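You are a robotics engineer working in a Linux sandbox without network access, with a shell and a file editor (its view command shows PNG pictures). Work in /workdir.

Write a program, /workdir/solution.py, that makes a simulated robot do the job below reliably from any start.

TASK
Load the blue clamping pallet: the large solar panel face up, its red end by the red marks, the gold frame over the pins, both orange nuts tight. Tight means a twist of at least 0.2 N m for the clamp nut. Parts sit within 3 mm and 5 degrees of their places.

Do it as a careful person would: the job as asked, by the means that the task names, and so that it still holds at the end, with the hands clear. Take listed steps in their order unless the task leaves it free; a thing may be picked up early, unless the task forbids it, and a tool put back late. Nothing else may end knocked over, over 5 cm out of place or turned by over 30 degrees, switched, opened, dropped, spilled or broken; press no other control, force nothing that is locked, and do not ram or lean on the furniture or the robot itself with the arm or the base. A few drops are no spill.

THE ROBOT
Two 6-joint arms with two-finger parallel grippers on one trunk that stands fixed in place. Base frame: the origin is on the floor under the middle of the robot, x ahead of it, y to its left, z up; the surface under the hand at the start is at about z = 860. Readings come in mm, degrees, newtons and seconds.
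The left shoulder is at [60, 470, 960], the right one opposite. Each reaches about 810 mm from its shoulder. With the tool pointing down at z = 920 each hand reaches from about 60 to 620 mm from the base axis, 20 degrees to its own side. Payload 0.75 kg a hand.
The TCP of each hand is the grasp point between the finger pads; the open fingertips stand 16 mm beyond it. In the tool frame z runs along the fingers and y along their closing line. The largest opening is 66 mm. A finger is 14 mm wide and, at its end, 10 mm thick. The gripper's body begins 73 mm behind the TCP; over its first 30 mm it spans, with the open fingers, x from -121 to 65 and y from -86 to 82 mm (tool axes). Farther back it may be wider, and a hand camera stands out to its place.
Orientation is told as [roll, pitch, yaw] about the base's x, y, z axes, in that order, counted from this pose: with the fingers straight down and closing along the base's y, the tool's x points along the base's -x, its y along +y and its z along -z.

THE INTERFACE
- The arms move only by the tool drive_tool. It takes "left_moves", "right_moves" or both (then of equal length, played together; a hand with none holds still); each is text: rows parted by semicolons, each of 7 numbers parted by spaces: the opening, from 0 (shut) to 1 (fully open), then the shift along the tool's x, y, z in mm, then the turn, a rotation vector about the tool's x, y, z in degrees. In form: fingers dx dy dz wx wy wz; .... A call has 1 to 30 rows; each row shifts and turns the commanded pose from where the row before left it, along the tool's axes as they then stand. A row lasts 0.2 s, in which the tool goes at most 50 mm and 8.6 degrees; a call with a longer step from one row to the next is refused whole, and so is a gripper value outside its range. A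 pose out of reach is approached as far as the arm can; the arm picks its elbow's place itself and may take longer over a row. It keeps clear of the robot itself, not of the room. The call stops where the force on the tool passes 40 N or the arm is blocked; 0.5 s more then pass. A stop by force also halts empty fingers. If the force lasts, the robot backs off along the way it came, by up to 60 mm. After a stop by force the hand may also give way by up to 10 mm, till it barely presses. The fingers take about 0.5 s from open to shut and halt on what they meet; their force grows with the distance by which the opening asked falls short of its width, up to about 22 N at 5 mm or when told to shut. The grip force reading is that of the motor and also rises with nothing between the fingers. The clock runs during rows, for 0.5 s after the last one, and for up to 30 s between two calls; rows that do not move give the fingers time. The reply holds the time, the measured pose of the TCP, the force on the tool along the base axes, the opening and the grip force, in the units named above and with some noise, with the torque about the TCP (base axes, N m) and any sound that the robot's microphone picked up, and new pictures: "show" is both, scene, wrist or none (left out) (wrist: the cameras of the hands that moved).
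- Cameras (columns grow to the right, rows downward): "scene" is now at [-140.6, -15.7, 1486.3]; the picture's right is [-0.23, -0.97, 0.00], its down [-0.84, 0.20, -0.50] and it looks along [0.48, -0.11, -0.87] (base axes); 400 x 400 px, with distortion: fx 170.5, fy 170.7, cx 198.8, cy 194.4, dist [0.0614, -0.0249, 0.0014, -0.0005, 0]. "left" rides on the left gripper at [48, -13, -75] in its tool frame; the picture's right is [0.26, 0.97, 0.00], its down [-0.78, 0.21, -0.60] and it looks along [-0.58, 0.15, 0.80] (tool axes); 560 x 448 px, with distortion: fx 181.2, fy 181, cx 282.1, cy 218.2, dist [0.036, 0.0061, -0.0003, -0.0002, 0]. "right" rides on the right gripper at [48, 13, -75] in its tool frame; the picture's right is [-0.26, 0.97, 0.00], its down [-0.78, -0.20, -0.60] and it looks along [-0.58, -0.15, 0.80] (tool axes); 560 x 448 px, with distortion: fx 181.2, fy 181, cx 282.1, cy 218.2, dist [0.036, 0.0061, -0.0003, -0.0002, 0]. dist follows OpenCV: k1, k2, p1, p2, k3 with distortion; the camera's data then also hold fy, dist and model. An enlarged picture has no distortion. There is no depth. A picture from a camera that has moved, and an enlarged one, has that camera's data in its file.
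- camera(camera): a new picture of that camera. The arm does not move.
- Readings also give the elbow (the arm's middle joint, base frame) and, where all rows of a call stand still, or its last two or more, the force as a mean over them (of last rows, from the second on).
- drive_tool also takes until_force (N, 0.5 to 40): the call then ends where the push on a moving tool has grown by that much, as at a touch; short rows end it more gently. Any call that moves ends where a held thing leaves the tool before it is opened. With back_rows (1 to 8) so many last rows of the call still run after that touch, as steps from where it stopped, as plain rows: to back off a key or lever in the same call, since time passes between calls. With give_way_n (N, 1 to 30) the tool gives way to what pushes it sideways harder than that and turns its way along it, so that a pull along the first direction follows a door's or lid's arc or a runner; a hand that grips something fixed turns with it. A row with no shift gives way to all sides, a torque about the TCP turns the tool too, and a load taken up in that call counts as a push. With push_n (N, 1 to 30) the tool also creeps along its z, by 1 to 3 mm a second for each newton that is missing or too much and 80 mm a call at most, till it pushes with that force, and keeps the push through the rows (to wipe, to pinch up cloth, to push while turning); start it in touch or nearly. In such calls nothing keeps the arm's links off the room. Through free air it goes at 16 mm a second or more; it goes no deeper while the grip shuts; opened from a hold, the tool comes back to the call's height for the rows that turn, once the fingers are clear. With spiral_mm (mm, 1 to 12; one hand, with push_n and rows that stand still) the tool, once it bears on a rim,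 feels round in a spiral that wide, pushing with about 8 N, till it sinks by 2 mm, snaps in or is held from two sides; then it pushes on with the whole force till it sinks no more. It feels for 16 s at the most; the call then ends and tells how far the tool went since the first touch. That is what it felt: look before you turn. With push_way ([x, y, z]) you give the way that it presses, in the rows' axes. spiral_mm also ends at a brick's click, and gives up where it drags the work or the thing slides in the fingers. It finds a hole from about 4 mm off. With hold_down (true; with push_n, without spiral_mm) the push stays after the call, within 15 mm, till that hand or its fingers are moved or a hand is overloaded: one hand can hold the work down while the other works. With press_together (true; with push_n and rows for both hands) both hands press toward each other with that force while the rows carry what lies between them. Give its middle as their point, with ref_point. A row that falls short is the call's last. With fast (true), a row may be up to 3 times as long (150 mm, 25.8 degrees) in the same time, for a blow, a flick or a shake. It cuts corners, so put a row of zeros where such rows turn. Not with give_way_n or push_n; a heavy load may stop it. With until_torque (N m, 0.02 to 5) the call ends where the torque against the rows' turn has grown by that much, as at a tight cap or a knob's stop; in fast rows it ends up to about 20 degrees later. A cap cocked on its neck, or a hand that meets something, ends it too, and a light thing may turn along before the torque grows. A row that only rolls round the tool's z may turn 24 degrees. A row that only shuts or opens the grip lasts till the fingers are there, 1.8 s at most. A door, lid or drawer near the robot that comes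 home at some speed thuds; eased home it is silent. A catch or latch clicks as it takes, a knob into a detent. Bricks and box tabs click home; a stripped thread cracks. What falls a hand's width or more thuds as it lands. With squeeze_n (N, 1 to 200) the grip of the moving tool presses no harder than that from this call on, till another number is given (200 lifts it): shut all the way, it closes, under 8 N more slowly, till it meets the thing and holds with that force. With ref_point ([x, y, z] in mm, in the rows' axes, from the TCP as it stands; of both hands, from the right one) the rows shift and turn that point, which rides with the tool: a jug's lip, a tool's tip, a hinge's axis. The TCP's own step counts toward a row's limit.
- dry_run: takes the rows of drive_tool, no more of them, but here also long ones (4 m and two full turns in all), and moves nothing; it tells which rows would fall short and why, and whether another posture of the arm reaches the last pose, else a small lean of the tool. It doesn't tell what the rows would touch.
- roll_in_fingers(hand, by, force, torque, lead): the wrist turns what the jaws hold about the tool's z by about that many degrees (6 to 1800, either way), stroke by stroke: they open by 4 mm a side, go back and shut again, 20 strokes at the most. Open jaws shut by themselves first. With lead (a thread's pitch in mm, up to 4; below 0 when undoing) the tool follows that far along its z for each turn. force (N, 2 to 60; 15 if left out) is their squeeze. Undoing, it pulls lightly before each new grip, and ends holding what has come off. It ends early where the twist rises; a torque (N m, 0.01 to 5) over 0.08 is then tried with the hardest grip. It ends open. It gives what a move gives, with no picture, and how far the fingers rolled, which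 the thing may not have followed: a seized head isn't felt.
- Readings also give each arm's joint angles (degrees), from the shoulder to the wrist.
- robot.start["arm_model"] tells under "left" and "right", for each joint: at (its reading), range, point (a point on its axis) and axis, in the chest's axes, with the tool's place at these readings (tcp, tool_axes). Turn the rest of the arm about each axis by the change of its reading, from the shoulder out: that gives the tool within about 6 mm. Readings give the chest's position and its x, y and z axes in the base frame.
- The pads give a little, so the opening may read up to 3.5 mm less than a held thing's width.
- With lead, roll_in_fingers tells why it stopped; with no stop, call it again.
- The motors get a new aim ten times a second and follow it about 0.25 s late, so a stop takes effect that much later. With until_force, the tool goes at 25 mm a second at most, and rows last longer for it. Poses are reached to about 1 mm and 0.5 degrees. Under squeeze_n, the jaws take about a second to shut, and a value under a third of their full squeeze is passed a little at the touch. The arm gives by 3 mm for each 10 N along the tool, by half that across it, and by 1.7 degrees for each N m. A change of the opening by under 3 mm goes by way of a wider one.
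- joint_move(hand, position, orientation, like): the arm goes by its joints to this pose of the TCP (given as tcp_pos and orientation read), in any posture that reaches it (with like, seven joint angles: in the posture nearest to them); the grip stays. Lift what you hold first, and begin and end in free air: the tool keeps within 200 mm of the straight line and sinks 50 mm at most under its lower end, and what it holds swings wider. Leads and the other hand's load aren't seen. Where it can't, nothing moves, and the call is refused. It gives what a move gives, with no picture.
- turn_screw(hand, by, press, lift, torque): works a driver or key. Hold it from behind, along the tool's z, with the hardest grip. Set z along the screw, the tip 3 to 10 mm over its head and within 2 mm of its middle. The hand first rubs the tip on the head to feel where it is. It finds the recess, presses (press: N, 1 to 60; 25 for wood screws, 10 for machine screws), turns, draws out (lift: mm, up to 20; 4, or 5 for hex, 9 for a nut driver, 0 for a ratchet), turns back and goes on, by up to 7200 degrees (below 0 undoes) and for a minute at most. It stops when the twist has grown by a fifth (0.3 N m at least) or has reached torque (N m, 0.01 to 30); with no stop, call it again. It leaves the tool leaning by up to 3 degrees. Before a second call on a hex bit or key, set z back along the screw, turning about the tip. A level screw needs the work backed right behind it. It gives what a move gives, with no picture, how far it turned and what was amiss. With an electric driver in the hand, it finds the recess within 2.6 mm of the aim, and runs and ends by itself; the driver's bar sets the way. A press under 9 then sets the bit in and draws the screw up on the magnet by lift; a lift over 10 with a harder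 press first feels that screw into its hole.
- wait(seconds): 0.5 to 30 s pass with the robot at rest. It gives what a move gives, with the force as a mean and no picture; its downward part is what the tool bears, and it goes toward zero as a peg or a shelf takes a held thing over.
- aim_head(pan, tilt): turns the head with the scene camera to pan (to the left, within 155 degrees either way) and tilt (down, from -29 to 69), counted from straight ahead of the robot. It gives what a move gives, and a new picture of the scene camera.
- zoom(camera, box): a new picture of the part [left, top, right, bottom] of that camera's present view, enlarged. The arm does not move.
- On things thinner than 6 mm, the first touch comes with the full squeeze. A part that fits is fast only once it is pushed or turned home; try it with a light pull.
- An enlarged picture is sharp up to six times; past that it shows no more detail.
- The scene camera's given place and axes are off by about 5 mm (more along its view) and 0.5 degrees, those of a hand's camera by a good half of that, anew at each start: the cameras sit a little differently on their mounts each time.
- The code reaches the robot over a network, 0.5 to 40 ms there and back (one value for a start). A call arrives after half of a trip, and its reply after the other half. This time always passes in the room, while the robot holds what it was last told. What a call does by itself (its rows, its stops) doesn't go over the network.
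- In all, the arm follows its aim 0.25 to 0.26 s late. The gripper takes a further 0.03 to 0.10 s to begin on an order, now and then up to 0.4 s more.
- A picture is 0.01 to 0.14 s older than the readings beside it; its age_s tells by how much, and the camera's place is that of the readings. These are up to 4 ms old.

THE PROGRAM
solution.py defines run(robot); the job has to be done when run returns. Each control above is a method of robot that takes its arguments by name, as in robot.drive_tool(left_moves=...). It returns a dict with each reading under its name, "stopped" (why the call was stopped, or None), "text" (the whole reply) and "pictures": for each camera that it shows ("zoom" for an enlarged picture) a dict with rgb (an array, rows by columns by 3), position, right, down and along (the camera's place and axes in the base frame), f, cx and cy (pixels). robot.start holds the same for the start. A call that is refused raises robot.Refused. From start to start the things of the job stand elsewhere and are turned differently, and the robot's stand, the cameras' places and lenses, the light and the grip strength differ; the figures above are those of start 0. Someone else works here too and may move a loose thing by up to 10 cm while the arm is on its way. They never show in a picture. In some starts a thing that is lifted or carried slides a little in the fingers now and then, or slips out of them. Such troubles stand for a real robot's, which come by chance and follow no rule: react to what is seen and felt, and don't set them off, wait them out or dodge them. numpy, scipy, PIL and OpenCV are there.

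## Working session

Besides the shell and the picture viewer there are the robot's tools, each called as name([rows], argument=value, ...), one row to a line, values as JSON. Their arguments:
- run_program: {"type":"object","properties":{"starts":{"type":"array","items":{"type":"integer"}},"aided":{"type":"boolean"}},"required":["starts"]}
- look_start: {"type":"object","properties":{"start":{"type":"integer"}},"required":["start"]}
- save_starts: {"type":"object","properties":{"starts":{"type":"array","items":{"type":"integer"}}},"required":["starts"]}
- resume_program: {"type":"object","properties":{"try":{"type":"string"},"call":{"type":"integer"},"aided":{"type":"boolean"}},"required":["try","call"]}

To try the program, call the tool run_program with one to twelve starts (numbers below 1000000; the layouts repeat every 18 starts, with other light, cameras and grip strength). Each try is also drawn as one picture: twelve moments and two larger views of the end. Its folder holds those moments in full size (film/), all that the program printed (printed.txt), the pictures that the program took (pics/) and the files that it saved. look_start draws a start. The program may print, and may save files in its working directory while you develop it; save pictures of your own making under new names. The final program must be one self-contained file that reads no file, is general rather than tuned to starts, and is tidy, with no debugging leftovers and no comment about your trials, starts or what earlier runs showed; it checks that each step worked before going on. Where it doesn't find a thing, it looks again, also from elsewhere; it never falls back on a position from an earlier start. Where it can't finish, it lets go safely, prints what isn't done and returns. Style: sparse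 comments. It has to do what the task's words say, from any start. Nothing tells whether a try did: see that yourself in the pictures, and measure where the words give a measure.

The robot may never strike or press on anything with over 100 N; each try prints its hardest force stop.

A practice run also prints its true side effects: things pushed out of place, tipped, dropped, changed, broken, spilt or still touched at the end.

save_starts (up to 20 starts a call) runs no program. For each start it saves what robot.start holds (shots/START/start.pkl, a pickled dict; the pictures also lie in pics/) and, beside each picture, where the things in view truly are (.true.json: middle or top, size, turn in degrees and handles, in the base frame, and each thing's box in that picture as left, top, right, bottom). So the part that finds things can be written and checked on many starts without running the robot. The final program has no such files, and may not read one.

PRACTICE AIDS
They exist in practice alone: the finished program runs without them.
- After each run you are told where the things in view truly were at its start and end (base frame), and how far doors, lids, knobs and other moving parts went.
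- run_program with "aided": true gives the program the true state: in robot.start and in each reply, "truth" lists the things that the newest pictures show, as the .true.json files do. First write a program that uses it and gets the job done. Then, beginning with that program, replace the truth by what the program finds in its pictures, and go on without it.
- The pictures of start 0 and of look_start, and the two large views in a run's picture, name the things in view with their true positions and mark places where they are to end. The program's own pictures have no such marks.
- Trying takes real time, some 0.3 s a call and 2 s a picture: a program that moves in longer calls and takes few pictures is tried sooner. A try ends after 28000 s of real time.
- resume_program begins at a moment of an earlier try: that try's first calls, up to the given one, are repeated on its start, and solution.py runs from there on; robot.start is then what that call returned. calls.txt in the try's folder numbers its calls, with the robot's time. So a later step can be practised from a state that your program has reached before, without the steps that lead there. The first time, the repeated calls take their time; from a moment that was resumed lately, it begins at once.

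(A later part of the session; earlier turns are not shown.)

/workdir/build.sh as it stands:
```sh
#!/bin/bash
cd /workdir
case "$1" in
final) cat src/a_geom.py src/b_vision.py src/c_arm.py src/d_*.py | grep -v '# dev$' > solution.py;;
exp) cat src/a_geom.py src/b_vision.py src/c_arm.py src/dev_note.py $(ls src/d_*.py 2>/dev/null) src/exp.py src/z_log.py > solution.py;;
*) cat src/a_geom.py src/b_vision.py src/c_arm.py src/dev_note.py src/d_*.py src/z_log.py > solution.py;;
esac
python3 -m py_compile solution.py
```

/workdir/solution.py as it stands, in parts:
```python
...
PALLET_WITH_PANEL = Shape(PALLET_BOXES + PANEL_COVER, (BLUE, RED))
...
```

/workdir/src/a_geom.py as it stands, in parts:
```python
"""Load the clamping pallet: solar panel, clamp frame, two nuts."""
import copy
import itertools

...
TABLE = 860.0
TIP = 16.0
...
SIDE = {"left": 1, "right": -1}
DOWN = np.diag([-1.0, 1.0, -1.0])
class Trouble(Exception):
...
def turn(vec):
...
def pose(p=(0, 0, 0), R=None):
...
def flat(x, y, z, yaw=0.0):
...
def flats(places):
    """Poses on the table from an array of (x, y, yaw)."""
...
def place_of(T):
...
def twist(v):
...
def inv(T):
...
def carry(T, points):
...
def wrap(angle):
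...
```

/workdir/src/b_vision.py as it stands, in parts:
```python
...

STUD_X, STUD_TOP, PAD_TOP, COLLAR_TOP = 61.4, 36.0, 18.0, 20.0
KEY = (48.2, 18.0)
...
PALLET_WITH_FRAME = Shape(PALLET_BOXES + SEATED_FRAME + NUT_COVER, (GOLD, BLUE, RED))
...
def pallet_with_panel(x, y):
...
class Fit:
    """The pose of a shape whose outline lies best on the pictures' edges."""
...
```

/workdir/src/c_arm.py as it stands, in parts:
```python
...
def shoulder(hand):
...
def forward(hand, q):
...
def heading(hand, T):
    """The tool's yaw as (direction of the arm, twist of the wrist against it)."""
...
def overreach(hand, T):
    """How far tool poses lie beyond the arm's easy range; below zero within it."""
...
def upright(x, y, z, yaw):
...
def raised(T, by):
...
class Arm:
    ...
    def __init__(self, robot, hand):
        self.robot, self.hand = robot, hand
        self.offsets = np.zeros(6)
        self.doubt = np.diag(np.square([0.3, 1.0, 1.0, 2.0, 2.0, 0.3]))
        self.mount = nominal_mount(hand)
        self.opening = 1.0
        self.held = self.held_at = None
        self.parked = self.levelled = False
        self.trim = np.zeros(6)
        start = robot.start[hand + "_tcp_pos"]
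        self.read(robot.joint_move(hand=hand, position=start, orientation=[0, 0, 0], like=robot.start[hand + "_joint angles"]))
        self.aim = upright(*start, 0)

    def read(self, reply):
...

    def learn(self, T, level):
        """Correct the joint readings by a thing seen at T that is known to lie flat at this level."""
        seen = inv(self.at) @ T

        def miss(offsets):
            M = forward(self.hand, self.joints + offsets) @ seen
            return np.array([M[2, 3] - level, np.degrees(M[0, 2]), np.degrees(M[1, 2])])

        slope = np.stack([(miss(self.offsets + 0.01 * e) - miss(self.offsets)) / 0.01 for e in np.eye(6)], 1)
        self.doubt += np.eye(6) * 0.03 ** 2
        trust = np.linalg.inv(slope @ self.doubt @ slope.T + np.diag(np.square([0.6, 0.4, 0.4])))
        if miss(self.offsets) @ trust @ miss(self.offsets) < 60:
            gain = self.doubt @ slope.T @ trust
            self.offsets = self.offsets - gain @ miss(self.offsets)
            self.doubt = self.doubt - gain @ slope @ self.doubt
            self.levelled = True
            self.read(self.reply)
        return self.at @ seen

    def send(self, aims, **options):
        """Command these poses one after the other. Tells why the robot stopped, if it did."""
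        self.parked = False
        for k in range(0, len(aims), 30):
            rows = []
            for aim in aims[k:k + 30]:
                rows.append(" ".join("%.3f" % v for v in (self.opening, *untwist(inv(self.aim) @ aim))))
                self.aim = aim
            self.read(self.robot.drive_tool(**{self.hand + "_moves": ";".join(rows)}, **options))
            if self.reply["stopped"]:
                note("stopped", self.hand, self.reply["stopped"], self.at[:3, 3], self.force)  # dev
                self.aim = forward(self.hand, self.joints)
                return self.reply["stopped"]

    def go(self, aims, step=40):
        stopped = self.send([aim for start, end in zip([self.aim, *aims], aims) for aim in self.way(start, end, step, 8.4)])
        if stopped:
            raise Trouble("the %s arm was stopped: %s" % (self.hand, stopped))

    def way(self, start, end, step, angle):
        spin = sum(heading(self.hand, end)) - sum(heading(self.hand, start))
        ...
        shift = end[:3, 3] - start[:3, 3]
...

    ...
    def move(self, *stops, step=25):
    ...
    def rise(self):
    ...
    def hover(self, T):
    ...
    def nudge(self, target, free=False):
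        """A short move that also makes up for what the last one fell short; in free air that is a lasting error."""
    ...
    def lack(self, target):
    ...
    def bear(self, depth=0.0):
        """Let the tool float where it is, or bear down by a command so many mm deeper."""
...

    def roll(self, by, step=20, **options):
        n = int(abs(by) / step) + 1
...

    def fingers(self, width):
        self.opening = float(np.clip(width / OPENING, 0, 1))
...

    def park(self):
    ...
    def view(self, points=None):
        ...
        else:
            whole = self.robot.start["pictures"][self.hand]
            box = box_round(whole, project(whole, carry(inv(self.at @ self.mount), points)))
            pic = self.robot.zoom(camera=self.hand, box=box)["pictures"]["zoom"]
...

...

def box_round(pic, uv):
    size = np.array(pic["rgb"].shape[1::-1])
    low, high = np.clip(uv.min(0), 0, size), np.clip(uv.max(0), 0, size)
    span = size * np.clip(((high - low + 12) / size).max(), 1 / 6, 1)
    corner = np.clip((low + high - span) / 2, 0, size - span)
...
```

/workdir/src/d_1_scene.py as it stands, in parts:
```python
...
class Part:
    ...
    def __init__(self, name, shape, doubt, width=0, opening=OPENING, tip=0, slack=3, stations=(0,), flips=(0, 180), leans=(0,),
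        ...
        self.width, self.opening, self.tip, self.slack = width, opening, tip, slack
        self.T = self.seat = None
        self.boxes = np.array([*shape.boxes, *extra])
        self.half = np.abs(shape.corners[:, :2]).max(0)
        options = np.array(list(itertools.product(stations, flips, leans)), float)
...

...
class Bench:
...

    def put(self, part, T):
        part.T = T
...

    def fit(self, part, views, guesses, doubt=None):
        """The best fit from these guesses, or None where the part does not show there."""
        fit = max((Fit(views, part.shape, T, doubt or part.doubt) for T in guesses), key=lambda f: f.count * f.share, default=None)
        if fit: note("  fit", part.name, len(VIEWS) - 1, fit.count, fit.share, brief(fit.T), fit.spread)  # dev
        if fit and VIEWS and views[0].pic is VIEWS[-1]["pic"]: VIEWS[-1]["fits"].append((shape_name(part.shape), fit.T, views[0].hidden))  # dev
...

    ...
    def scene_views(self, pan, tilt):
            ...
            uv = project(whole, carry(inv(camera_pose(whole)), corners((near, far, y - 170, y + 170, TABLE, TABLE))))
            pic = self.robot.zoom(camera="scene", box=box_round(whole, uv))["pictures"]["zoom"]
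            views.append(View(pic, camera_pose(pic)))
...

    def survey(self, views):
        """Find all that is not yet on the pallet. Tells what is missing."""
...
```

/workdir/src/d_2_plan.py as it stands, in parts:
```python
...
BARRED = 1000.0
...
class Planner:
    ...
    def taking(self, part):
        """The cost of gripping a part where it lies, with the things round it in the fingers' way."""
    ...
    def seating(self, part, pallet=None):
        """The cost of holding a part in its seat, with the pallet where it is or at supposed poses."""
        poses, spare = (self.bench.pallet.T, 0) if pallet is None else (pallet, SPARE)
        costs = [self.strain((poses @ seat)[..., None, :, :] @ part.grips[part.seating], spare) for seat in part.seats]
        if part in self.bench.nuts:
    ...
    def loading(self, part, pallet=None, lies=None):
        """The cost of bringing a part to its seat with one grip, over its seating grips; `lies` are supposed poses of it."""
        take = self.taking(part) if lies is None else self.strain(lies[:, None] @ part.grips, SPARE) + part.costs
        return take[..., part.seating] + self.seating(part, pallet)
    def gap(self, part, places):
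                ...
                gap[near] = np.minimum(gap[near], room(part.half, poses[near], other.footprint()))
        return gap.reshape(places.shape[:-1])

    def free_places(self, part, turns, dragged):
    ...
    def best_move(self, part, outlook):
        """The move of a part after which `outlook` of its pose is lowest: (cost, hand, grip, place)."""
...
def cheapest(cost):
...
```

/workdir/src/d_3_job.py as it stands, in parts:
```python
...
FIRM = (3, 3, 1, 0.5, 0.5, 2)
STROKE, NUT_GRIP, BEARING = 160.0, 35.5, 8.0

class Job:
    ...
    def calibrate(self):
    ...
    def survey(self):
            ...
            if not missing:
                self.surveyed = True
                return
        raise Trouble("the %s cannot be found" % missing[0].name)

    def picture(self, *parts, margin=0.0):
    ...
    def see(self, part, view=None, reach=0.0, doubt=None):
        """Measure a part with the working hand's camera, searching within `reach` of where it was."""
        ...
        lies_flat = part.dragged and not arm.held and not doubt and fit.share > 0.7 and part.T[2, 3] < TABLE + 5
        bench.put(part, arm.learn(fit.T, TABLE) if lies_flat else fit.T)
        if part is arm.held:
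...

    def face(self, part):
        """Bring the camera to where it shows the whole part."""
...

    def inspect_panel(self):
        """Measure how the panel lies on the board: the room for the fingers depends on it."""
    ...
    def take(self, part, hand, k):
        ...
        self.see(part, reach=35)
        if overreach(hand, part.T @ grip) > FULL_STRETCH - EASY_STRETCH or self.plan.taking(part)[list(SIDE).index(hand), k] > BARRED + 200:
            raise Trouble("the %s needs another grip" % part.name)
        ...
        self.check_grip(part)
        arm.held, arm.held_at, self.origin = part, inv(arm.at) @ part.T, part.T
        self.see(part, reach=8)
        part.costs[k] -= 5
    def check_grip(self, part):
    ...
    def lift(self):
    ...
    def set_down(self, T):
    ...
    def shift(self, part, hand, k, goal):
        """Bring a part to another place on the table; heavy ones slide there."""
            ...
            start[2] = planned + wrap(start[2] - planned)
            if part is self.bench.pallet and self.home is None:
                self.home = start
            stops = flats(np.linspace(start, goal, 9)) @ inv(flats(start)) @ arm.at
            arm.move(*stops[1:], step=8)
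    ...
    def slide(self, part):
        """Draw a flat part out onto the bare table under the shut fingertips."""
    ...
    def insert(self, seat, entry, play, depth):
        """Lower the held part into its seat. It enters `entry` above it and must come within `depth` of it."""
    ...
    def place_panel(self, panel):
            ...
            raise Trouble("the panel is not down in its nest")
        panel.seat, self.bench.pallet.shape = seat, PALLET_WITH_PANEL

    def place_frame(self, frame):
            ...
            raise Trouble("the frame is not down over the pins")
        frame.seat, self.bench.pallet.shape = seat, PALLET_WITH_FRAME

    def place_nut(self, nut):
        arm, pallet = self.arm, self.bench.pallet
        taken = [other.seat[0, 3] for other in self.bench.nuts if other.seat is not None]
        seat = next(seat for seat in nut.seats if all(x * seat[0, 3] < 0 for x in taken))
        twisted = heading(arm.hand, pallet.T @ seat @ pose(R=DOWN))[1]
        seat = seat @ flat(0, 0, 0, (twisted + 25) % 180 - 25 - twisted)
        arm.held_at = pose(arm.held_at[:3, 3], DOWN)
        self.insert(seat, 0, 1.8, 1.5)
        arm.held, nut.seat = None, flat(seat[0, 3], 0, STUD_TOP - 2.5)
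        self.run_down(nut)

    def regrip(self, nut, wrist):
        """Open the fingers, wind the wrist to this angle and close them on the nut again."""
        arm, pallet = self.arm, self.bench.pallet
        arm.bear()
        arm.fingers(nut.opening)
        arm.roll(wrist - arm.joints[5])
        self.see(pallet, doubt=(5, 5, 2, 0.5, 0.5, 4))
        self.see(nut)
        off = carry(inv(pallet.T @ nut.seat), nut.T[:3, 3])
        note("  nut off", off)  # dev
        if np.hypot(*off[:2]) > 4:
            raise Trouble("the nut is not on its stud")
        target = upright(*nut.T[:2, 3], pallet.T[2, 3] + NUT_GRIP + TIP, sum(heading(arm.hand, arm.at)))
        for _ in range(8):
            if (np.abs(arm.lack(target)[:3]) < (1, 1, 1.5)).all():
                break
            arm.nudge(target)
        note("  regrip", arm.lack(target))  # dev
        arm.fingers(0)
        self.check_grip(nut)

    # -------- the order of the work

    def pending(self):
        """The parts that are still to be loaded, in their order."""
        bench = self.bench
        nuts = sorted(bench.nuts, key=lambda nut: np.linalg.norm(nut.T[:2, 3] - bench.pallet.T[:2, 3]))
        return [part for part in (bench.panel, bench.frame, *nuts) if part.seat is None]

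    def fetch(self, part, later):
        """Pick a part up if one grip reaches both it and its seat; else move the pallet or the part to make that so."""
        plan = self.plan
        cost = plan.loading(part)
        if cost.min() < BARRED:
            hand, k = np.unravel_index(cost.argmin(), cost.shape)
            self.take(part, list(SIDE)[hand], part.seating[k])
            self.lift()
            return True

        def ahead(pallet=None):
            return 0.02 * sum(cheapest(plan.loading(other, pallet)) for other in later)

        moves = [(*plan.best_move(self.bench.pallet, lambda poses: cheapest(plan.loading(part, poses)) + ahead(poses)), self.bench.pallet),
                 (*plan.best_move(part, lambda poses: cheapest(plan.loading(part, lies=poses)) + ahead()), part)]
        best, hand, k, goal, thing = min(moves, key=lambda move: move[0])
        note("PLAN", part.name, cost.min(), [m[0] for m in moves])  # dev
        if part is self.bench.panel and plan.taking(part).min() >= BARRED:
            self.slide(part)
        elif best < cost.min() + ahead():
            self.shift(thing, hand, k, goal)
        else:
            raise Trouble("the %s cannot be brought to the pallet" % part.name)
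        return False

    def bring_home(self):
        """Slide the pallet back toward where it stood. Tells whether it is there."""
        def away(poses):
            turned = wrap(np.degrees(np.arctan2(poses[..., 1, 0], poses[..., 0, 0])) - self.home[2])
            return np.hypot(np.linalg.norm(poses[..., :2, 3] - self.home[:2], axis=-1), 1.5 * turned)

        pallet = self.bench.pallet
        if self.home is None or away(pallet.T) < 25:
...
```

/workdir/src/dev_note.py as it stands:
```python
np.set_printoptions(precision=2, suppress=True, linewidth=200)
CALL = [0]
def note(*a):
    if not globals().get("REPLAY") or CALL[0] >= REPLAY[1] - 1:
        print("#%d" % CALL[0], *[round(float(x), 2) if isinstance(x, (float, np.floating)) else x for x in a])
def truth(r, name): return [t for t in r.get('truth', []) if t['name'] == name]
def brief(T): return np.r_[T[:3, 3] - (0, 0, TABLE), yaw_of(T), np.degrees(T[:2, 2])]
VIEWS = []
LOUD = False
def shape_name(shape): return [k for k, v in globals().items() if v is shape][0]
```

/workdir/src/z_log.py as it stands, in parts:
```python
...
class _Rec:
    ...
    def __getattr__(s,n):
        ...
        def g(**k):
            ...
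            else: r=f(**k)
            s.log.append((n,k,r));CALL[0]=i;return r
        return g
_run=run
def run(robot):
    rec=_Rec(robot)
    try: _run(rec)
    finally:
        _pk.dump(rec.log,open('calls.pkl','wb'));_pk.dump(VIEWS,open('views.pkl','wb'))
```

View /workdir/tmp/a.png

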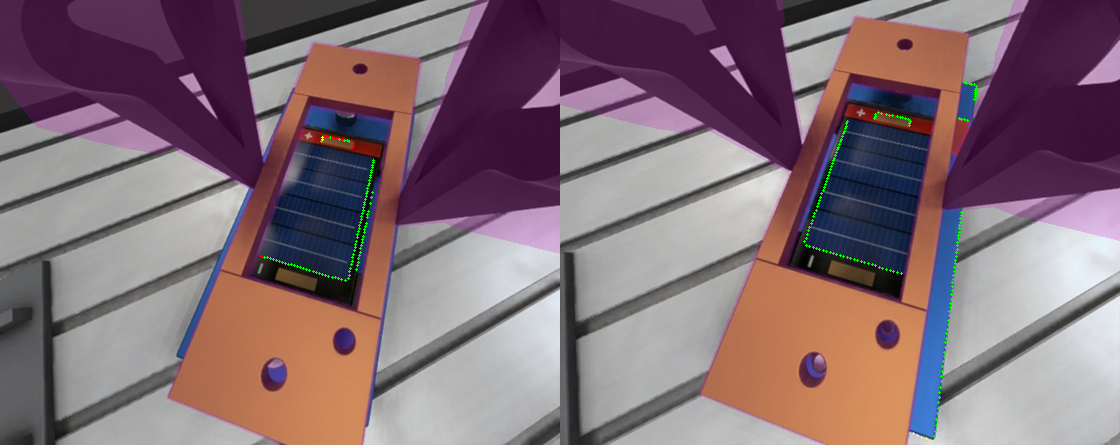

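```bash
cd /workdir && python3 - <<'E'
def sub(s,a,b):
    assert s.count(a)==1,(s.count(a),a);return s.replace(a,b)
def between(s,a,b,new):
    i=s.index(a);j=s.index(b,i);return s[:i]+new+s[j:]
p='src/c_arm.py';s=open(p).read()
s=between(s,"    def learn(self, T, level):","    def send(",'''    def sighting(self, T):
        """Where a thing that is now seen at T lies, as a function of the joint offsets."""
        joints, seen = self.joints, inv(self.at) @ T
        return lambda offsets: forward(self.hand, joints + offsets) @ seen

    def correct(self, miss, noise):
        """Change the joint offsets so that miss(offsets) comes nearer to zero, unless it is too large to believe."""
        now = miss(self.offsets)
        slope = np.stack([(miss(self.offsets + 0.01 * e) - now) / 0.01 for e in np.eye(6)], 1)
        self.doubt += np.eye(6) * 0.03 ** 2
        trust = np.linalg.inv(slope @ self.doubt @ slope.T + np.diag(np.square(noise)))
        if now @ trust @ now < 60:
            gain = self.doubt @ slope.T @ trust
            self.offsets = self.offsets - gain @ now
            self.doubt = self.doubt - gain @ slope @ self.doubt
            self.read(self.reply)

    def level(self, T):
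        """Correct the joint offsets by a thing seen at T that lies flat on the table."""
        lies = self.sighting(T)
        self.correct(lambda offsets: np.r_[lies(offsets)[2, 3] - TABLE, np.degrees(lies(offsets)[:2, 2])], (0.6, 0.4, 0.4))
        return lies(self.offsets)

''')
s=sub(s,"[0.3, 1.0, 1.0, 2.0, 2.0, 0.3]","[0.3, 1.0, 1.0, 2.0, 2.0, 3.0]")
s=sub(s,"self.parked = self.levelled = False","self.parked = False")
s=between(s,"    def roll(self, by","    def fingers(",'''    def roll(self, by, sink=0.0):
        n = int(by / 21 * np.sign(by)) + 1
        stopped = self.send([self.aim @ flat(0, 0, sink * k / n, by * k / n) for k in range(1, n + 1)])
        if stopped:
            raise Trouble("the %s wrist was stopped: %s" % (self.hand, stopped))

'''.replace("by / 21 * np.sign(by)","abs(by) / 21"))
s=sub(s,"""    def send(self, aims, **options):
        \"\"\"Command these poses one after the other. Tells why the robot stopped, if it did.\"\"\"""","""    def send(self, aims, **options):
        \"\"\"Command these poses one after the other.\"\"\"""")
s=sub(s,"""                return self.reply["stopped"]
""","""                raise Trouble("the %s arm was stopped: %s" % (self.hand, self.reply["stopped"]))
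""")
s=between(s,"        stopped = self.send([aim for start","    def way(","""        self.send([aim for start, end in zip([self.aim, *aims], aims) for aim in self.way(start, end, step, 8.4)])

""")
s=between(s,"        stopped = self.send([self.aim @ flat","    def fingers(","""        self.send([self.aim @ flat(0, 0, sink * k / n, by * k / n) for k in range(1, n + 1)])

""")
s=sub(s,"carry(inv(self.at @ self.mount), points)))","carry(inv(self.at @ self.mount), points)), 3.5)")
s=sub(s,"def box_round(pic, uv):","def box_round(pic, uv, most):")
s=sub(s,".max(), 1 / 6, 1)",".max(), 1 / most, 1)")
open(p,'w').write(s)

p='src/d_1_scene.py';s=open(p).read()
s=sub(s,"box_round(whole, uv))","box_round(whole, uv, 6))")
s=sub(s,"        self.T = self.seat = None\n","        self.T = self.seat = None\n        self.done = False\n")
s=sub(s,"""    def put(self, part, T):""","""    def open_seats(self, part):
        if part.seat is not None:
            return [part.seat]
        taken = [nut.seat[0, 3] for nut in self.nuts if nut.seat is not None]
        return [seat for seat in part.seats if seat[0, 3] not in taken]

    def put(self, part, T):""")
open(p,'w').write(s)

p='src/d_2_plan.py';s=open(p).read()
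s=sub(s,"for seat in part.seats]","for seat in self.bench.open_seats(part)]")
s=sub(s,"""        take = self.taking(part) if lies""","""        if part.seat is not None and pallet is not None:
            return self.seating(part, pallet)
        take = self.taking(part) if lies""")
open(p,'w').write(s)

p='src/b_vision.py';s=open(p).read()
s=sub(s,"STUD_X, STUD_TOP, PAD_TOP, COLLAR_TOP = 61.4, 36.0, 18.0, 20.0","STUD_X, STUD_TOP, PAD_TOP, FRAME_TOP = 61.4, 36.0, 18.0, 29.0")
open(p,'w').write(s)

p='src/d_3_job.py';s=open(p).read()
s=sub(s,"STROKE, NUT_GRIP, BEARING = 160.0, 35.5, 8.0","STROKE, NUT_GRIP, BEARING, PRESS = 160.0, 35.5, 8.0, 14.0\nSEATED_TORQUE, LEAST_TORQUE, GOOD_TORQUE = 0.09, 0.27, 0.32")
s=sub(s,"arm.learn(fit.T, TABLE)","arm.level(fit.T)")
s=between(s,"    def face(self, part):","    def inspect_panel(",'''    def face(self, part, aside=0.0):
        """Bring the camera to where it shows the whole part."""
        way = part.T[:2, 3] - shoulder(self.arm.hand)[:2]
        self.arm.opening = 1.0
        self.arm.hover(upright(*part.T[:2, 3], TABLE + 110, np.degrees(np.arctan2(way[1], way[0]))) @ flat(70, aside, 0))

    def use(self, hand):
        """Make this arm the working one: the other goes aside, and this one takes its bearings on the pallet."""
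        arm, pallet = self.arms[hand], self.bench.pallet
        if self.arm is not arm:
            if self.arm:
                self.arm.park()
            self.arm, sightings = arm, []
            for aside in (-45, 45) if arm.doubt[5, 5] > 1 else (0,):
                self.face(pallet, aside)
                self.see(pallet, reach=45)
                self.see(pallet)
                sightings.append(arm.sighting(pallet.T))
            arm.correct(lambda offsets: (sightings[0](offsets) - sightings[-1](offsets))[:2, 3], (0.7, 0.7))
            self.bench.put(pallet, sightings[-1](arm.offsets))
            note("USE", hand, arm.offsets, np.sqrt(np.diag(arm.doubt)), brief(pallet.T))  # dev
        return arm

''')
s=sub(s,"""            if part is self.bench.pallet and self.home is None:
                self.home = start
""","")
s=sub(s,"""        if overreach(hand, part.T @ grip) >""","""        if part.seat is not None:
            self.nut_gap(part)
        if overreach(hand, part.T @ grip) >""") if 0 else s
s=sub(s,"panel.seat, self.bench.pallet.shape = seat, PALLET_WITH_PANEL","panel.seat, panel.done, self.bench.pallet.shape = seat, True, pallet_with_panel(*off[:2])")
s=sub(s,"frame.seat, self.bench.pallet.shape = seat, PALLET_WITH_FRAME","frame.seat, frame.done, self.bench.pallet.shape = seat, True, PALLET_WITH_FRAME")
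s=between(s,"    def place_nut(self, nut):","    # -------- the order",'''    def place_nut(self, nut):
        """Set the held nut on a stud, the camera looking along the pallet and the wrist free to turn on."""
        arm, seat = self.arm, self.bench.open_seats(nut)[0]
        twisted = heading(arm.hand, self.bench.pallet.T @ seat @ pose(R=DOWN))[1]
        arm.held_at = pose(arm.held_at[:3, 3], DOWN)
        self.insert(seat @ flat(0, 0, 0, (twisted + 25) % 180 - 25 - twisted), 0, 1.8, 1.5)
        nut.seat = raised(seat, -1)
        self.screw(nut)

    # -------- the nuts

    def regrip(self, nut):
        """Open the fingers, wind the wrist back and close them on the nut again. Tells its height over the frame."""
        arm, pallet = self.arm, self.bench.pallet
        arm.bear()
        arm.fingers(nut.opening)
        arm.roll(-STROKE - arm.joints[5])
        stud, view = carry(pallet.T, nut.seat[:3, 3]), self.picture(pallet, margin=20)
        turns = [pose(stud, turn((0, 0, by))) @ pose(-stud) @ pallet.T for by in range(-48, 9, 8)]
        fit = self.bench.fit(pallet, [view], turns, (5, 5, 2, 0.5, 0.5, 4), 0.75)
        if fit is None:
            raise Trouble("the pallet is not where it was")
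        self.bench.put(pallet, fit.T)
        self.see(nut, reach=6)
        x, y, z = carry(inv(pallet.T), nut.T[:3, 3])
        note("  nut at", x, y, z, brief(pallet.T), *tr(arm))  # dev
        if np.hypot(x - nut.seat[0, 3], y) > 4:
            nut.seat = None
            raise Trouble("the nut is not on its stud")
        nut.seat = flat(nut.seat[0, 3], 0, max(z, FRAME_TOP))
        target = upright(*nut.T[:2, 3], pallet.T[2, 3] + NUT_GRIP + TIP, sum(heading(arm.hand, arm.at)))
        for _ in range(8):
            if (np.abs(arm.lack(target)[:3]) < (1, 1, 1.5)).all():
                break
            arm.nudge(target)
        note("  regrip", arm.lack(target))  # dev
        arm.fingers(0)
        self.check_grip(nut)
        return z - FRAME_TOP

    def run_down(self, gap):
        """One stroke of the wrist; by steps when the nut is near the frame. Tells whether the nut has come to bear."""
        arm = self.arm
        arm.bear(BEARING)
        for _ in range(int(2 * STROKE / 20) + 1):
            arm.roll(min(STROKE - arm.joints[5], 20 if gap < 1.7 else 360))
            if arm.torque - np.median(arm.idle_torques) > SEATED_TORQUE:
                return True
            arm.idle_torques.append(arm.torque)
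            if arm.joints[5] > STROKE - 5:
                break
        return False

    def tighten(self):
        """Bear down on the nut so that the pallet stays, and twist. Tells the torque that was reached."""
        arm, floor = self.arm, self.bench.pallet.T[2, 3] + FRAME_TOP + TIP + 2
        arm.bear(BEARING)
        for _ in range(8):
            if arm.force[2] < PRESS:
                arm.roll(0, 3)
        torques, reached = [0.0, 0.0], 0.0
        while len(torques) < 16 and reached < GOOD_TORQUE and arm.at[2, 3] > floor:
            arm.roll(4, np.clip(0.4 * (PRESS - arm.force[2]), -1, 2))
            torques.append(arm.torque - np.median(arm.idle_torques))
            reached = max(reached, np.mean(torques[-3:]))
            note("   twist", torques[-1], arm.force, arm.width, arm.at[2, 3] - floor)  # dev
        return reached

    def screw(self, nut):
        """Run the gripped nut down its stud and tighten it."""
        arm, gap, tries = self.arm, nut.seat[2, 3] - FRAME_TOP, 0
        arm.held = None
        for stroke in range(16):
            bears = self.run_down(gap) if tries == 0 else True
            gap = self.regrip(nut)
            if stroke >= 3 and gap > 5.5:
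                arm.held, arm.held_at, nut.seat = nut, inv(arm.at) @ nut.T, None
                raise Trouble("the nut does not take the thread")
            if bears and gap < 1.2:
                reached = self.tighten()
                note("TIGHT", reached, np.median(arm.idle_torques))  # dev
                nut.done, tries = reached > LEAST_TORQUE, tries + 1 if reached > SEATED_TORQUE else 0
                if nut.done or tries > 3:
                    break
        arm.bear()
        arm.fingers(nut.opening)
        self.see_swung(nut)
        arm.rise()
        if not nut.done:
            raise Trouble("the nut does not come tight")

''')
# share the look at the swung pallet
i=s.index("        stud, view = carry(pallet.T, nut.seat");j=s.index("        target = upright(*nut.T[:2, 3], pallet.T[2, 3] + NUT_GRIP")
body=s[i:j];s=s[:i]+"        gap = self.nut_gap(nut)\n"+s[j:]
s=sub(s,"        return z - FRAME_TOP\n","        return gap\n")
s=sub(s,"    def regrip(self, nut):",'''    def nut_gap(self, nut):
        """The height of a nut on its stud over the frame. The pallet may have swung round with it."""
        pallet = self.bench.pallet
'''+body.replace("*tr(arm)","*tr(self.arm)").replace("range(-48, 9, 8)","(0, -7, -14, -21, -28, -35, -42, -49, -56)")+'''        return z - FRAME_TOP

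    def regrip(self, nut):''')
s=sub(s,"        self.see_swung(nut)\n","        self.nut_gap(nut)\n")
s=s[:s.index("    # -------- the order")]+'''    # -------- the order of the work

    def pending(self):
        """The parts that are still to be loaded, in their order."""
        bench = self.bench
        nuts = sorted(bench.nuts, key=lambda nut: (nut.seat is None, np.linalg.norm(nut.T[:2, 3] - bench.pallet.T[:2, 3])))
        return [part for part in (bench.panel, bench.frame, *nuts) if not part.done]

    def fetch(self, part, later):
        """Grip a part if one grip reaches both it and its seat; else move the pallet or the part to make that so."""
        plan = self.plan
        cost = plan.loading(part)
        if cost.min() < BARRED:
            hand, k = np.unravel_index(cost.argmin(), cost.shape)
            self.take(part, list(SIDE)[hand], part.seating[k])
            return True

        def ahead(pallet=None):
            return 0.02 * sum(cheapest(plan.loading(other, pallet)) for other in later)

        moves = [(*plan.best_move(self.bench.pallet, lambda poses: cheapest(plan.loading(part, poses)) + ahead(poses)), self.bench.pallet)]
        if part.seat is None:
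            moves.append((*plan.best_move(part, lambda poses: cheapest(plan.loading(part, lies=poses)) + ahead()), part))
        best, hand, k, goal, thing = min(moves, key=lambda move: move[0])
        note("PLAN", part.name, cost.min(), np.array([m[0] for m in moves]))  # dev
        if part is self.bench.panel and plan.taking(part).min() >= BARRED:
            self.slide(part)
        elif best < cost.min() + ahead():
            self.shift(thing, hand, k, goal)
        else:
            raise Trouble("the %s cannot be brought to the pallet" % part.name)
        return False

    def bring_home(self):
        """Slide the pallet back toward where it stood. Tells whether it is as near as it can be brought."""
        def away(poses):
            turned = wrap(np.degrees(np.arctan2(poses[..., 1, 0], poses[..., 0, 0])) - self.home[2])
            return np.hypot(np.linalg.norm(poses[..., :2, 3] - self.home[:2], axis=-1), 1.5 * turned)

        pallet = self.bench.pallet
        if away(pallet.T) < 32:
            return True
        best, hand, k, goal = self.plan.best_move(pallet, lambda poses: 5 * away(poses))
        if hand is None or away(flats(goal)) > away(pallet.T) - 10:
            return True
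        self.shift(pallet, hand, k, goal)
        return False

    def advance(self):
        """Do the next piece of the job. Tells whether any was left."""
        bench = self.bench
        if not self.surveyed:
            self.survey()
        parts = self.pending()
        if not parts:
            return not self.bring_home()
        part = parts[0]
        if part is bench.panel and not self.inspected:
            self.inspect_panel()
        if self.fetch(part, parts[1:]):
            if part.seat is not None:
                self.screw(part)
            else:
                self.lift()
                {"panel": self.place_panel, "frame": self.place_frame, "nut": self.place_nut}[part.name](part)
        return True

    def let_go(self):
        """Put back what the hand holds, and take the hand away."""
        arm = self.arm
        self.surveyed = False
        if arm is None:
            return
        with contextlib.suppress(Trouble):
            if arm.held and self.origin is not None:
                self.check_grip(arm.held)
                self.set_down(self.origin)
        arm.held = None
        for step in (arm.bear, lambda: arm.fingers(max(arm.width + 9, 38)), arm.rise):
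            with contextlib.suppress(Trouble):
                step()


def run(robot):
    job = Job(robot)
    bench, troubles = job.bench, []
    job.calibrate()
    for _ in range(40):
        try:
            if len(troubles) > 11 or not job.advance():
                break
        except (Trouble, robot.Refused) as trouble:
            note("TROUBLE", trouble)  # dev
            troubles.append(trouble)
            job.let_go()
    for arm in job.arms.values():
        with contextlib.suppress(Trouble):
            arm.park()
    left = [part.name for part in (bench.panel, bench.frame, *bench.nuts) if not part.done]
    if left:
        print("Not done: %s. Last trouble: %s." % (", ".join(left), troubles[-1] if troubles else "too many moves"))
    else:
        print("The pallet is loaded and both nuts are tight.")
'''
s=sub(s,"""                self.surveyed = True
""","""                self.surveyed = True
                if self.home is None:
                    self.home = place_of(self.bench.pallet.T)
""")
s=sub(s,"inv(arm.at) @ part.T, part.T\n","inv(arm.at) @ part.T, part.T if part.seat is None else None\n")
open(p,'w').write(s)

p='src/c_arm.py';s=open(p).read()
s=sub(s,"        self.trim = np.zeros(6)\n        start =","        self.trim = np.zeros(6)\n        self.idle_torques = [0.05] * 3\n        start =")
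open(p,'w').write(s)
p='src/a_geom.py';s=open(p).read()
s=sub(s,"import copy\n","import contextlib\nimport copy\n")
open(p,'w').write(s)
p='src/d_1_scene.py';s=open(p).read()
s=between(s,"    def fit(self, part, views","        if fit: note(",'''    def fit(self, part, views, guesses, doubt=None, enough=1.1):
        """The best fit from these guesses, or None where the part does not show there."""
        fits = []
        for T in guesses:
            if not any(f.share > enough and f.count > 100 for f in fits):
                fits.append(Fit(views, part.shape, T, doubt or part.doubt))
        fit = max(fits, key=lambda f: f.count * f.share, default=None)
''')
open(p,'w').write(s)
E
cat >> src/dev_note.py <<'E'
def tr(a):
    r = a.robot.camera(camera=a.hand) if "truth" in a.robot.start else {}
    p = truth(r, "clamping pallet"); n = [t for t in truth(r, "clamp nut") if t["centre"][2] > 880]
    return [("true", t["centre"], t["yaw"]) for t in p] + [(t["centre"][2], wrap(t["yaw"] - p[0]["yaw"])) for t in n if p]
E
cp src/exp.py tmp/exp_tq.py; echo 'REPLAY=None' > src/exp.py; ./build.sh && sed -n '/def nut_gap/,/def run_down/p' solution.py
```

```text
    def nut_gap(self, nut):
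        """The height of a nut on its stud over the frame. The pallet may have swung round with it."""
        pallet = self.bench.pallet
        stud, view = carry(pallet.T, nut.seat[:3, 3]), self.picture(pallet, margin=20)
        turns = [pose(stud, turn((0, 0, by))) @ pose(-stud) @ pallet.T for by in (0, -7, -14, -21, -28, -35, -42, -49, -56)]
        fit = self.bench.fit(pallet, [view], turns, (5, 5, 2, 0.5, 0.5, 4), 0.75)
        if fit is None:
            raise Trouble("the pallet is not where it was")
        self.bench.put(pallet, fit.T)
        self.see(nut, reach=6)
        x, y, z = carry(inv(pallet.T), nut.T[:3, 3])
        note("  nut at", x, y, z, brief(pallet.T), *tr(self.arm))  # dev
        if np.hypot(x - nut.seat[0, 3], y) > 4:
            nut.seat = None
            raise Trouble("the nut is not on its stud")
        nut.seat = flat(nut.seat[0, 3], 0, max(z, FRAME_TOP))
        return z - FRAME_TOP

    def regrip(self, nut):
        """Open the fingers, wind the wrist back and close them on the nut again. Tells its height over the frame."""
        arm, pallet = self.arm, self.bench.pallet
        arm.bear()
        arm.fingers(nut.opening)
        arm.roll(-STROKE - arm.joints[5])
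        gap = self.nut_gap(nut)
        target = upright(*nut.T[:2, 3], pallet.T[2, 3] + NUT_GRIP + TIP, sum(heading(arm.hand, arm.at)))
        for _ in range(8):
            if (np.abs(arm.lack(target)[:3]) < (1, 1, 1.5)).all():
                break
            arm.nudge(target)
        note("  regrip", arm.lack(target))  # dev
        arm.fingers(0)
        self.check_grip(nut)
        return gap

    def run_down(self, gap):
```

```bash
cd /workdir && python3 - <<'E'
s=open('src/dev_note.py').read()
s=s.replace('''r = a.robot.camera(camera=a.hand) if "truth" in a.robot.start else {}''','''r = LAST[0]''')+"LAST = [{}]\n"
open('src/dev_note.py','w').write(s)
s=open('src/z_log.py').read()
s=s.replace("CALL[0]=i;return r","CALL[0]=i;LAST[0]=r;return r")
s=s.replace("    try: _run(rec)\n","    import sys,io\n    out=sys.stdout;sys.stdout=log=open('log.txt','w',buffering=1)\n    try: _run(rec)\n")
s=s.replace("    finally:\n","    finally:\n        sys.stdout=out;log.close();print(''.join(l[:150].rstrip()+'\\n' for l in open('log.txt') if any(w in l for w in ('TROUBLE','TIGHT','Not done','is loaded','stopped'))))\n")
open('src/z_log.py','w').write(s)
E
cat > lg.sh <<'E'
#!/bin/bash
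# lg.sh RUN [from to] : the log without fits; with a range, in full
d=$(ls -d /workdir/runs/$1* | head -1)
if [ -z "$2" ]; then grep -v "seek\|  fit\|twist\|regrip\|  down\|  shut\|  held\|camera" $d/log.txt | cut -c1-170
else awk -v a=$2 -v b=$3 '{n=substr($1,2)+0; if(n>=a&&n<=b) print}' $d/log.txt | sed 's/array//g; s/  */ /g' | cut -c1-190; fi
E
chmod +x lg.sh; ./build.sh
```

```text
(no output)
```

run_program(starts=[13,0,5], aided=true)

```text
start 13: the program crashed; ended at 72 s after 74 calls; force stops 0; side effects: none; picture: runs/032_start13/film.png
truly, at the start (base frame, mm): clamping pallet middle [373.0, -23.0, 878.0], turned -39.0 degrees; large solar panel middle [379.0, -253.0, 875.0], turned -50.0 degrees; clamp frame middle [369.0, 163.0, 864.0], turned 166.0 degrees; clamp nut middle [354.0, 253.0, 867.0], turned -78.0 degrees; clamp nut middle [446.0, 257.0, 867.0], turned -7.0 degrees; ribbed parts board middle [394.0, -236.0, 867.0], turned -85.0 degrees; stopper switch middle [575.0, 150.0, 924.0], turned to 0.0 degrees (shut 0.0, open 90.0); emergency stop button middle [575.0, -80.0, 939.0], slid to 0.0 (shut 0.0, open 8.0); belt switch middle [575.0, 205.0, 924.0], turned to 50.0 degrees (shut 0.0, open 100.0); clamp switch middle [575.0, 95.0, 924.0], turned to 0.0 degrees (shut 0.0, open 90.0); main switch middle [575.0, -15.0, 923.0], turned to 90.0 degrees (shut 0.0, open 90.0); wiping sponge middle [550.0, -172.0, 871.0]; reset button middle [575.0, 40.0, 917.0], slid to -0.0 (shut 0.0, open 4.0); ink pad middle [553.0, -250.0, 865.0], turned -90.0 degrees; rubber stamp middle [555.0, -312.0, 890.0], turned -2.0 degrees
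truly, at the end (base frame, mm): clamping pallet middle [373.0, -23.0, 878.0], turned -39.0 degrees; large solar panel middle [373.0, -22.0, 879.0], turned -39.0 degrees; clamp frame middle [369.0, 163.0, 864.0], turned 166.0 degrees; clamp nut middle [354.0, 253.0, 867.0], turned -78.0 degrees; clamp nut middle [446.0, 257.0, 867.0], turned -7.0 degrees; main switch middle [575.0, -15.0, 923.0], turned to 90.0 degrees (shut 0.0, open 90.0); ribbed parts board middle [394.0, -236.0, 867.0], turned -85.0 degrees; reset button middle [575.0, 40.0, 917.0], slid to -0.0 (shut 0.0, open 4.0); clamp switch middle [575.0, 95.0, 924.0], turned to 0.0 degrees (shut 0.0, open 90.0); emergency stop button middle [575.0, -80.0, 939.0], slid to 0.0 (shut 0.0, open 8.0); stopper switch middle [575.0, 150.0, 924.0], turned to 0.0 degrees (shut 0.0, open 90.0); wiping sponge middle [550.0, -172.0, 871.0]; rubber stamp middle [555.0, -312.0, 890.0], turned -2.0 degrees; belt switch middle [575.0, 205.0, 924.0], turned to 50.0 degrees (shut 0.0, open 100.0); ink pad middle [553.0, -250.0, 865.0], turned -90.0 degrees
truly, parts that move: stopper switch turns from 0 (shut) to 90 (open) degrees: 0 at the start, 0 to 0 on the way, 0 at the end; emergency stop button slides from 0 (shut) to 8 (open) mm: 0 at the start, 0 to 0 on the way, 0 at the end; belt switch turns from 0 (shut) to 100 (open) degrees: 50 at the start, 50 to 50 on the way, 50 at the end; clamp switch turns from 0 (shut) to 90 (open) degrees: 0 at the start, 0 to 0 on the way, 0 at the end; main switch turns from 0 (shut) to 90 (open) degrees: 90 at the start, 90 to 90 on the way, 90 at the end; reset button slides from 0 (shut) to 4 (open) mm: -0 at the start, -0 to -0 on the way, -0 at the end

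Traceback (most recent call last):
  File "solution.py", line 1411, in run
    try: _run(rec)
         ~~~~^^^^^
  File "solution.py", line 1375, in run
    if len(troubles) > 11 or not job.advance():
                                 ~~~~~~~~~~~^^
  File "solution.py", line 1345, in advance
    if self.fetch(part, parts[1:]):
       ~~~~~~~~~~^^^^^^^^^^^^^^^^^
  File "solution.py", line 1300, in fetch
    self.take(part, list(SIDE)[hand], part.seating[k])
    ~~~~~~~~~^^^^^^^^^^^^^^^^^^^^^^^^^^^^^^^^^^^^^^^^^
  File "solution.py", line 1036, in take
    arm, grip = self.use(hand), part.grips[k]
                ~~~~~~~~^^^^^^
  File "solution.py", line 1010, in use
    self.see(pallet, reach=45)
    ~~~~~~~~^^^^^^^^^^^^^^^^^^
  File "solution.py", line 987, in see
    fit = bench.fit(part, [view], guesses, doubt)
  File "solution.py", line 767, in fit
    if fit and VIEWS and views[0].pic is VIEWS[-1]["pic"]: VIEWS[-1]["fits"].append((shape_name(part.shape), fit.T, views[0].hidden))  # dev
                                                                                     ~~~~~~~~~~^^^^^^^^^^^^
  File "solution.py", line 656, in shape_name
    def shape_name(shape): return [k for k, v in globals().items() if v is shape][0]
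                                  ~~~~~~~~~~~~~~~~~~~~~~~~~~~~~~~~~~~~~~~~~~~~~~~^^^
IndexError: list index out of range

start 0: the program crashed; ended at 57 s after 64 calls; force stops 0; side effects: none; picture: runs/032_start0/film.png
truly, at the start (base frame, mm): clamping pallet middle [358.0, -75.0, 878.0], turned 7.0 degrees; large solar panel middle [311.0, -206.0, 875.0], turned -82.0 degrees; clamp frame middle [420.0, 52.0, 864.0], turned -8.0 degrees; clamp nut middle [450.0, 145.0, 867.0], turned 6.0 degrees; clamp nut middle [434.0, 196.0, 867.0], turned -55.0 degrees; ribbed parts board middle [338.0, -259.0, 867.0], turned -92.0 degrees; emergency stop button middle [575.0, -130.0, 939.0], slid to 0.0 (shut 0.0, open 8.0); wiping sponge middle [550.0, -222.0, 871.0]; main switch middle [575.0, -65.0, 923.0], turned to 90.0 degrees (shut 0.0, open 90.0); ink pad middle [553.0, -300.0, 865.0], turned -90.0 degrees; reset button middle [575.0, -10.0, 917.0], slid to -0.0 (shut 0.0, open 4.0); belt switch middle [575.0, 155.0, 924.0], turned to 50.0 degrees (shut 0.0, open 100.0); stopper switch middle [575.0, 100.0, 924.0], turned to 0.0 degrees (shut 0.0, open 90.0); rubber stamp middle [555.0, -362.0, 890.0], turned -2.0 degrees; clamp switch middle [575.0, 45.0, 924.0], turned to 0.0 degrees (shut 0.0, open 90.0); antistatic brush middle [692.0, -222.0, 869.0], turned 10.0 degrees
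truly, at the end (base frame, mm): clamping pallet middle [358.0, -75.0, 878.0], turned 7.0 degrees; large solar panel middle [359.0, -74.0, 879.0], turned 7.0 degrees; clamp frame middle [420.0, 52.0, 864.0], turned -8.0 degrees; clamp nut middle [450.0, 145.0, 867.0], turned 6.0 degrees; clamp nut middle [434.0, 196.0, 867.0], turned -55.0 degrees; ribbed parts board middle [339.0, -258.0, 867.0], turned -92.0 degrees; main switch middle [575.0, -65.0, 923.0], turned to 90.0 degrees (shut 0.0, open 90.0); emergency stop button middle [575.0, -130.0, 939.0], slid to 0.0 (shut 0.0, open 8.0); reset button middle [575.0, -10.0, 917.0], slid to -0.0 (shut 0.0, open 4.0); wiping sponge middle [550.0, -222.0, 871.0]; clamp switch middle [575.0, 45.0, 924.0], turned to 0.0 degrees (shut 0.0, open 90.0); stopper switch middle [575.0, 100.0, 924.0], turned to 0.0 degrees (shut 0.0, open 90.0); ink pad middle [553.0, -300.0, 865.0], turned -90.0 degrees; belt switch middle [575.0, 155.0, 924.0], turned to 50.0 degrees (shut 0.0, open 100.0); rubber stamp middle [555.0, -362.0, 890.0], turned -2.0 degrees; antistatic brush middle [692.0, -222.0, 869.0], turned 10.0 degrees
truly, parts that move: emergency stop button slides from 0 (shut) to 8 (open) mm: 0 at the start, 0 to 0 on the way, 0 at the end; main switch turns from 0 (shut) to 90 (open) degrees: 90 at the start, 90 to 90 on the way, 90 at the end; reset button slides from 0 (shut) to 4 (open) mm: -0 at the start, -0 to -0 on the way, -0 at the end; belt switch turns from 0 (shut) to 100 (open) degrees: 50 at the start, 50 to 50 on the way, 50 at the end; stopper switch turns from 0 (shut) to 90 (open) degrees: 0 at the start, 0 to 0 on the way, 0 at the end; clamp switch turns from 0 (shut) to 90 (open) degrees: 0 at the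 start, 0 to 0 on the way, 0 at the end

Traceback (most recent call last):
  File "solution.py", line 1411, in run
    try: _run(rec)
         ~~~~^^^^^
  File "solution.py", line 1375, in run
    if len(troubles) > 11 or not job.advance():
                                 ~~~~~~~~~~~^^
  File "solution.py", line 1345, in advance
    if self.fetch(part, parts[1:]):
       ~~~~~~~~~~^^^^^^^^^^^^^^^^^
  File "solution.py", line 1314, in fetch
    self.shift(thing, hand, k, goal)
    ~~~~~~~~~~^^^^^^^^^^^^^^^^^^^^^^
  File "solution.py", line 1094, in shift
    self.take(part, hand, k)
    ~~~~~~~~~^^^^^^^^^^^^^^^
  File "solution.py", line 1041, in take
    self.see(part, reach=35)
    ~~~~~~~~^^^^^^^^^^^^^^^^
  File "solution.py", line 987, in see
    fit = bench.fit(part, [view], guesses, doubt)
  File "solution.py", line 767, in fit
    if fit and VIEWS and views[0].pic is VIEWS[-1]["pic"]: VIEWS[-1]["fits"].append((shape_name(part.shape), fit.T, views[0].hidden))  # dev
                                                                                     ~~~~~~~~~~^^^^^^^^^^^^
  File "solution.py", line 656, in shape_name
    def shape_name(shape): return [k for k, v in globals().items() if v is shape][0]
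                                  ~~~~~~~~~~~~~~~~~~~~~~~~~~~~~~~~~~~~~~~~~~~~~~~^^^
IndexError: list index out of range

start 5: the program crashed; ended at 144 s after 144 calls; force stops 0; side effects: none; picture: runs/032_start5/film.png
truly, at the start (base frame, mm): clamping pallet middle [332.0, 39.0, 878.0], turned -114.0 degrees; large solar panel middle [338.0, -197.0, 869.0], turned 114.0 degrees; clamp frame middle [425.0, 211.0, 864.0], turned 174.0 degrees; clamp nut middle [287.0, 230.0, 867.0], turned 169.0 degrees; clamp nut middle [333.0, 290.0, 867.0], turned 87.0 degrees; belt switch middle [575.0, 255.0, 924.0], turned to 50.0 degrees (shut 0.0, open 100.0); stopper switch middle [575.0, 200.0, 924.0], turned to 0.0 degrees (shut 0.0, open 90.0); clamp switch middle [575.0, 145.0, 924.0], turned to 0.0 degrees (shut 0.0, open 90.0); ribbed parts board middle [393.0, -202.0, 867.0], turned -78.0 degrees; emergency stop button middle [575.0, -30.0, 939.0], slid to 0.0 (shut 0.0, open 8.0); reset button middle [575.0, 90.0, 917.0], slid to -0.0 (shut 0.0, open 4.0); main switch middle [575.0, 35.0, 923.0], turned to 90.0 degrees (shut 0.0, open 90.0); wiping sponge middle [550.0, -122.0, 871.0]; ink pad middle [553.0, -200.0, 865.0], turned -90.0 degrees; rubber stamp middle [555.0, -262.0, 890.0], turned -2.0 degrees; test button middle [771.0, 215.0, 905.0], slid to -0.0 (shut 0.0, open 4.0)
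truly, at the end (base frame, mm): clamping pallet middle [332.0, 40.0, 878.0], turned -114.0 degrees; large solar panel middle [332.0, 40.0, 879.0], turned -114.0 degrees; clamp frame middle [425.0, 211.0, 864.0], turned 174.0 degrees; clamp nut middle [287.0, 230.0, 867.0], turned 169.0 degrees; clamp nut middle [333.0, 290.0, 867.0], turned 87.0 degrees; main switch middle [575.0, 35.0, 923.0], turned to 90.0 degrees (shut 0.0, open 90.0); ribbed parts board middle [389.0, -204.0, 867.0], turned -78.0 degrees; clamp switch middle [575.0, 145.0, 924.0], turned to 0.0 degrees (shut 0.0, open 90.0); emergency stop button middle [575.0, -30.0, 939.0], slid to 0.0 (shut 0.0, open 8.0); stopper switch middle [575.0, 200.0, 924.0], turned to 0.0 degrees (shut 0.0, open 90.0); wiping sponge middle [550.0, -122.0, 871.0]; rubber stamp middle [555.0, -262.0, 890.0], turned -2.0 degrees; belt switch middle [575.0, 255.0, 924.0], turned to 50.0 degrees (shut 0.0, open 100.0); ink pad middle [553.0, -200.0, 865.0], turned -90.0 degrees
truly, parts that move: belt switch turns from 0 (shut) to 100 (open) degrees: 50 at the start, 50 to 50 on the way, 50 at the end; stopper switch turns from 0 (shut) to 90 (open) degrees: 0 at the start, 0 to 0 on the way, 0 at the end; clamp switch turns from 0 (shut) to 90 (open) degrees: 0 at the start, 0 to 0 on the way, 0 at the end; emergency stop button slides from 0 (shut) to 8 (open) mm: 0 at the start, 0 to 0 on the way, 0 at the end; reset button slides from 0 (shut) to 4 (open) mm: -0 at the start, -0 to -0 on the way, -0 at the end; main switch turns from 0 (shut) to 90 (open) degrees: 90 at the start, 90 to 90 on the way, 90 at the end; test button slides from 0 (shut) to 4 (open) mm: -0 at the start, -0 to -0 on the way, -0 at the end
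#41 stopped right stopped in row 5 (right hand): the held thing left the tool; the commanded pose is now the measured one [ 344.73 -204.24  937.45] [-
#41 TROUBLE the right arm was stopped: stopped in row 5 (right hand): the held thing left the tool; the commanded pose is now the measured one

Traceback (most recent call last):
  File "solution.py", line 1411, in run
    try: _run(rec)
         ~~~~^^^^^
  File "solution.py", line 1375, in run
    if len(troubles) > 11 or not job.advance():
                                 ~~~~~~~~~~~^^
  File "solution.py", line 1345, in advance
    if self.fetch(part, parts[1:]):
       ~~~~~~~~~~^^^^^^^^^^^^^^^^^
  File "solution.py", line 1300, in fetch
    self.take(part, list(SIDE)[hand], part.seating[k])
    ~~~~~~~~~^^^^^^^^^^^^^^^^^^^^^^^^^^^^^^^^^^^^^^^^^
  File "solution.py", line 1036, in take
    arm, grip = self.use(hand), part.grips[k]
                ~~~~~~~~^^^^^^
  File "solution.py", line 1010, in use
    self.see(pallet, reach=45)
    ~~~~~~~~^^^^^^^^^^^^^^^^^^
  File "solution.py", line 987, in see
    fit = bench.fit(part, [view], guesses, doubt)
  File "solution.py", line 767, in fit
    if fit and VIEWS and views[0].pic is VIEWS[-1]["pic"]: VIEWS[-1]["fits"].append((shape_name(part.shape), fit.T, views[0].hidden))  # dev
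                                                                                     ~~~~~~~~~~^^^^^^^^^^^^
  File "solution.py", line 656, in shape_name
    def shape_name(shape): return [k for k, v in globals().items() if v is shape][0]
                                  ~~~~~~~~~~~~~~~~~~~~~~~~~~~~~~~~~~~~~~~~~~~~~~~^^^
IndexError: list index out of range
```

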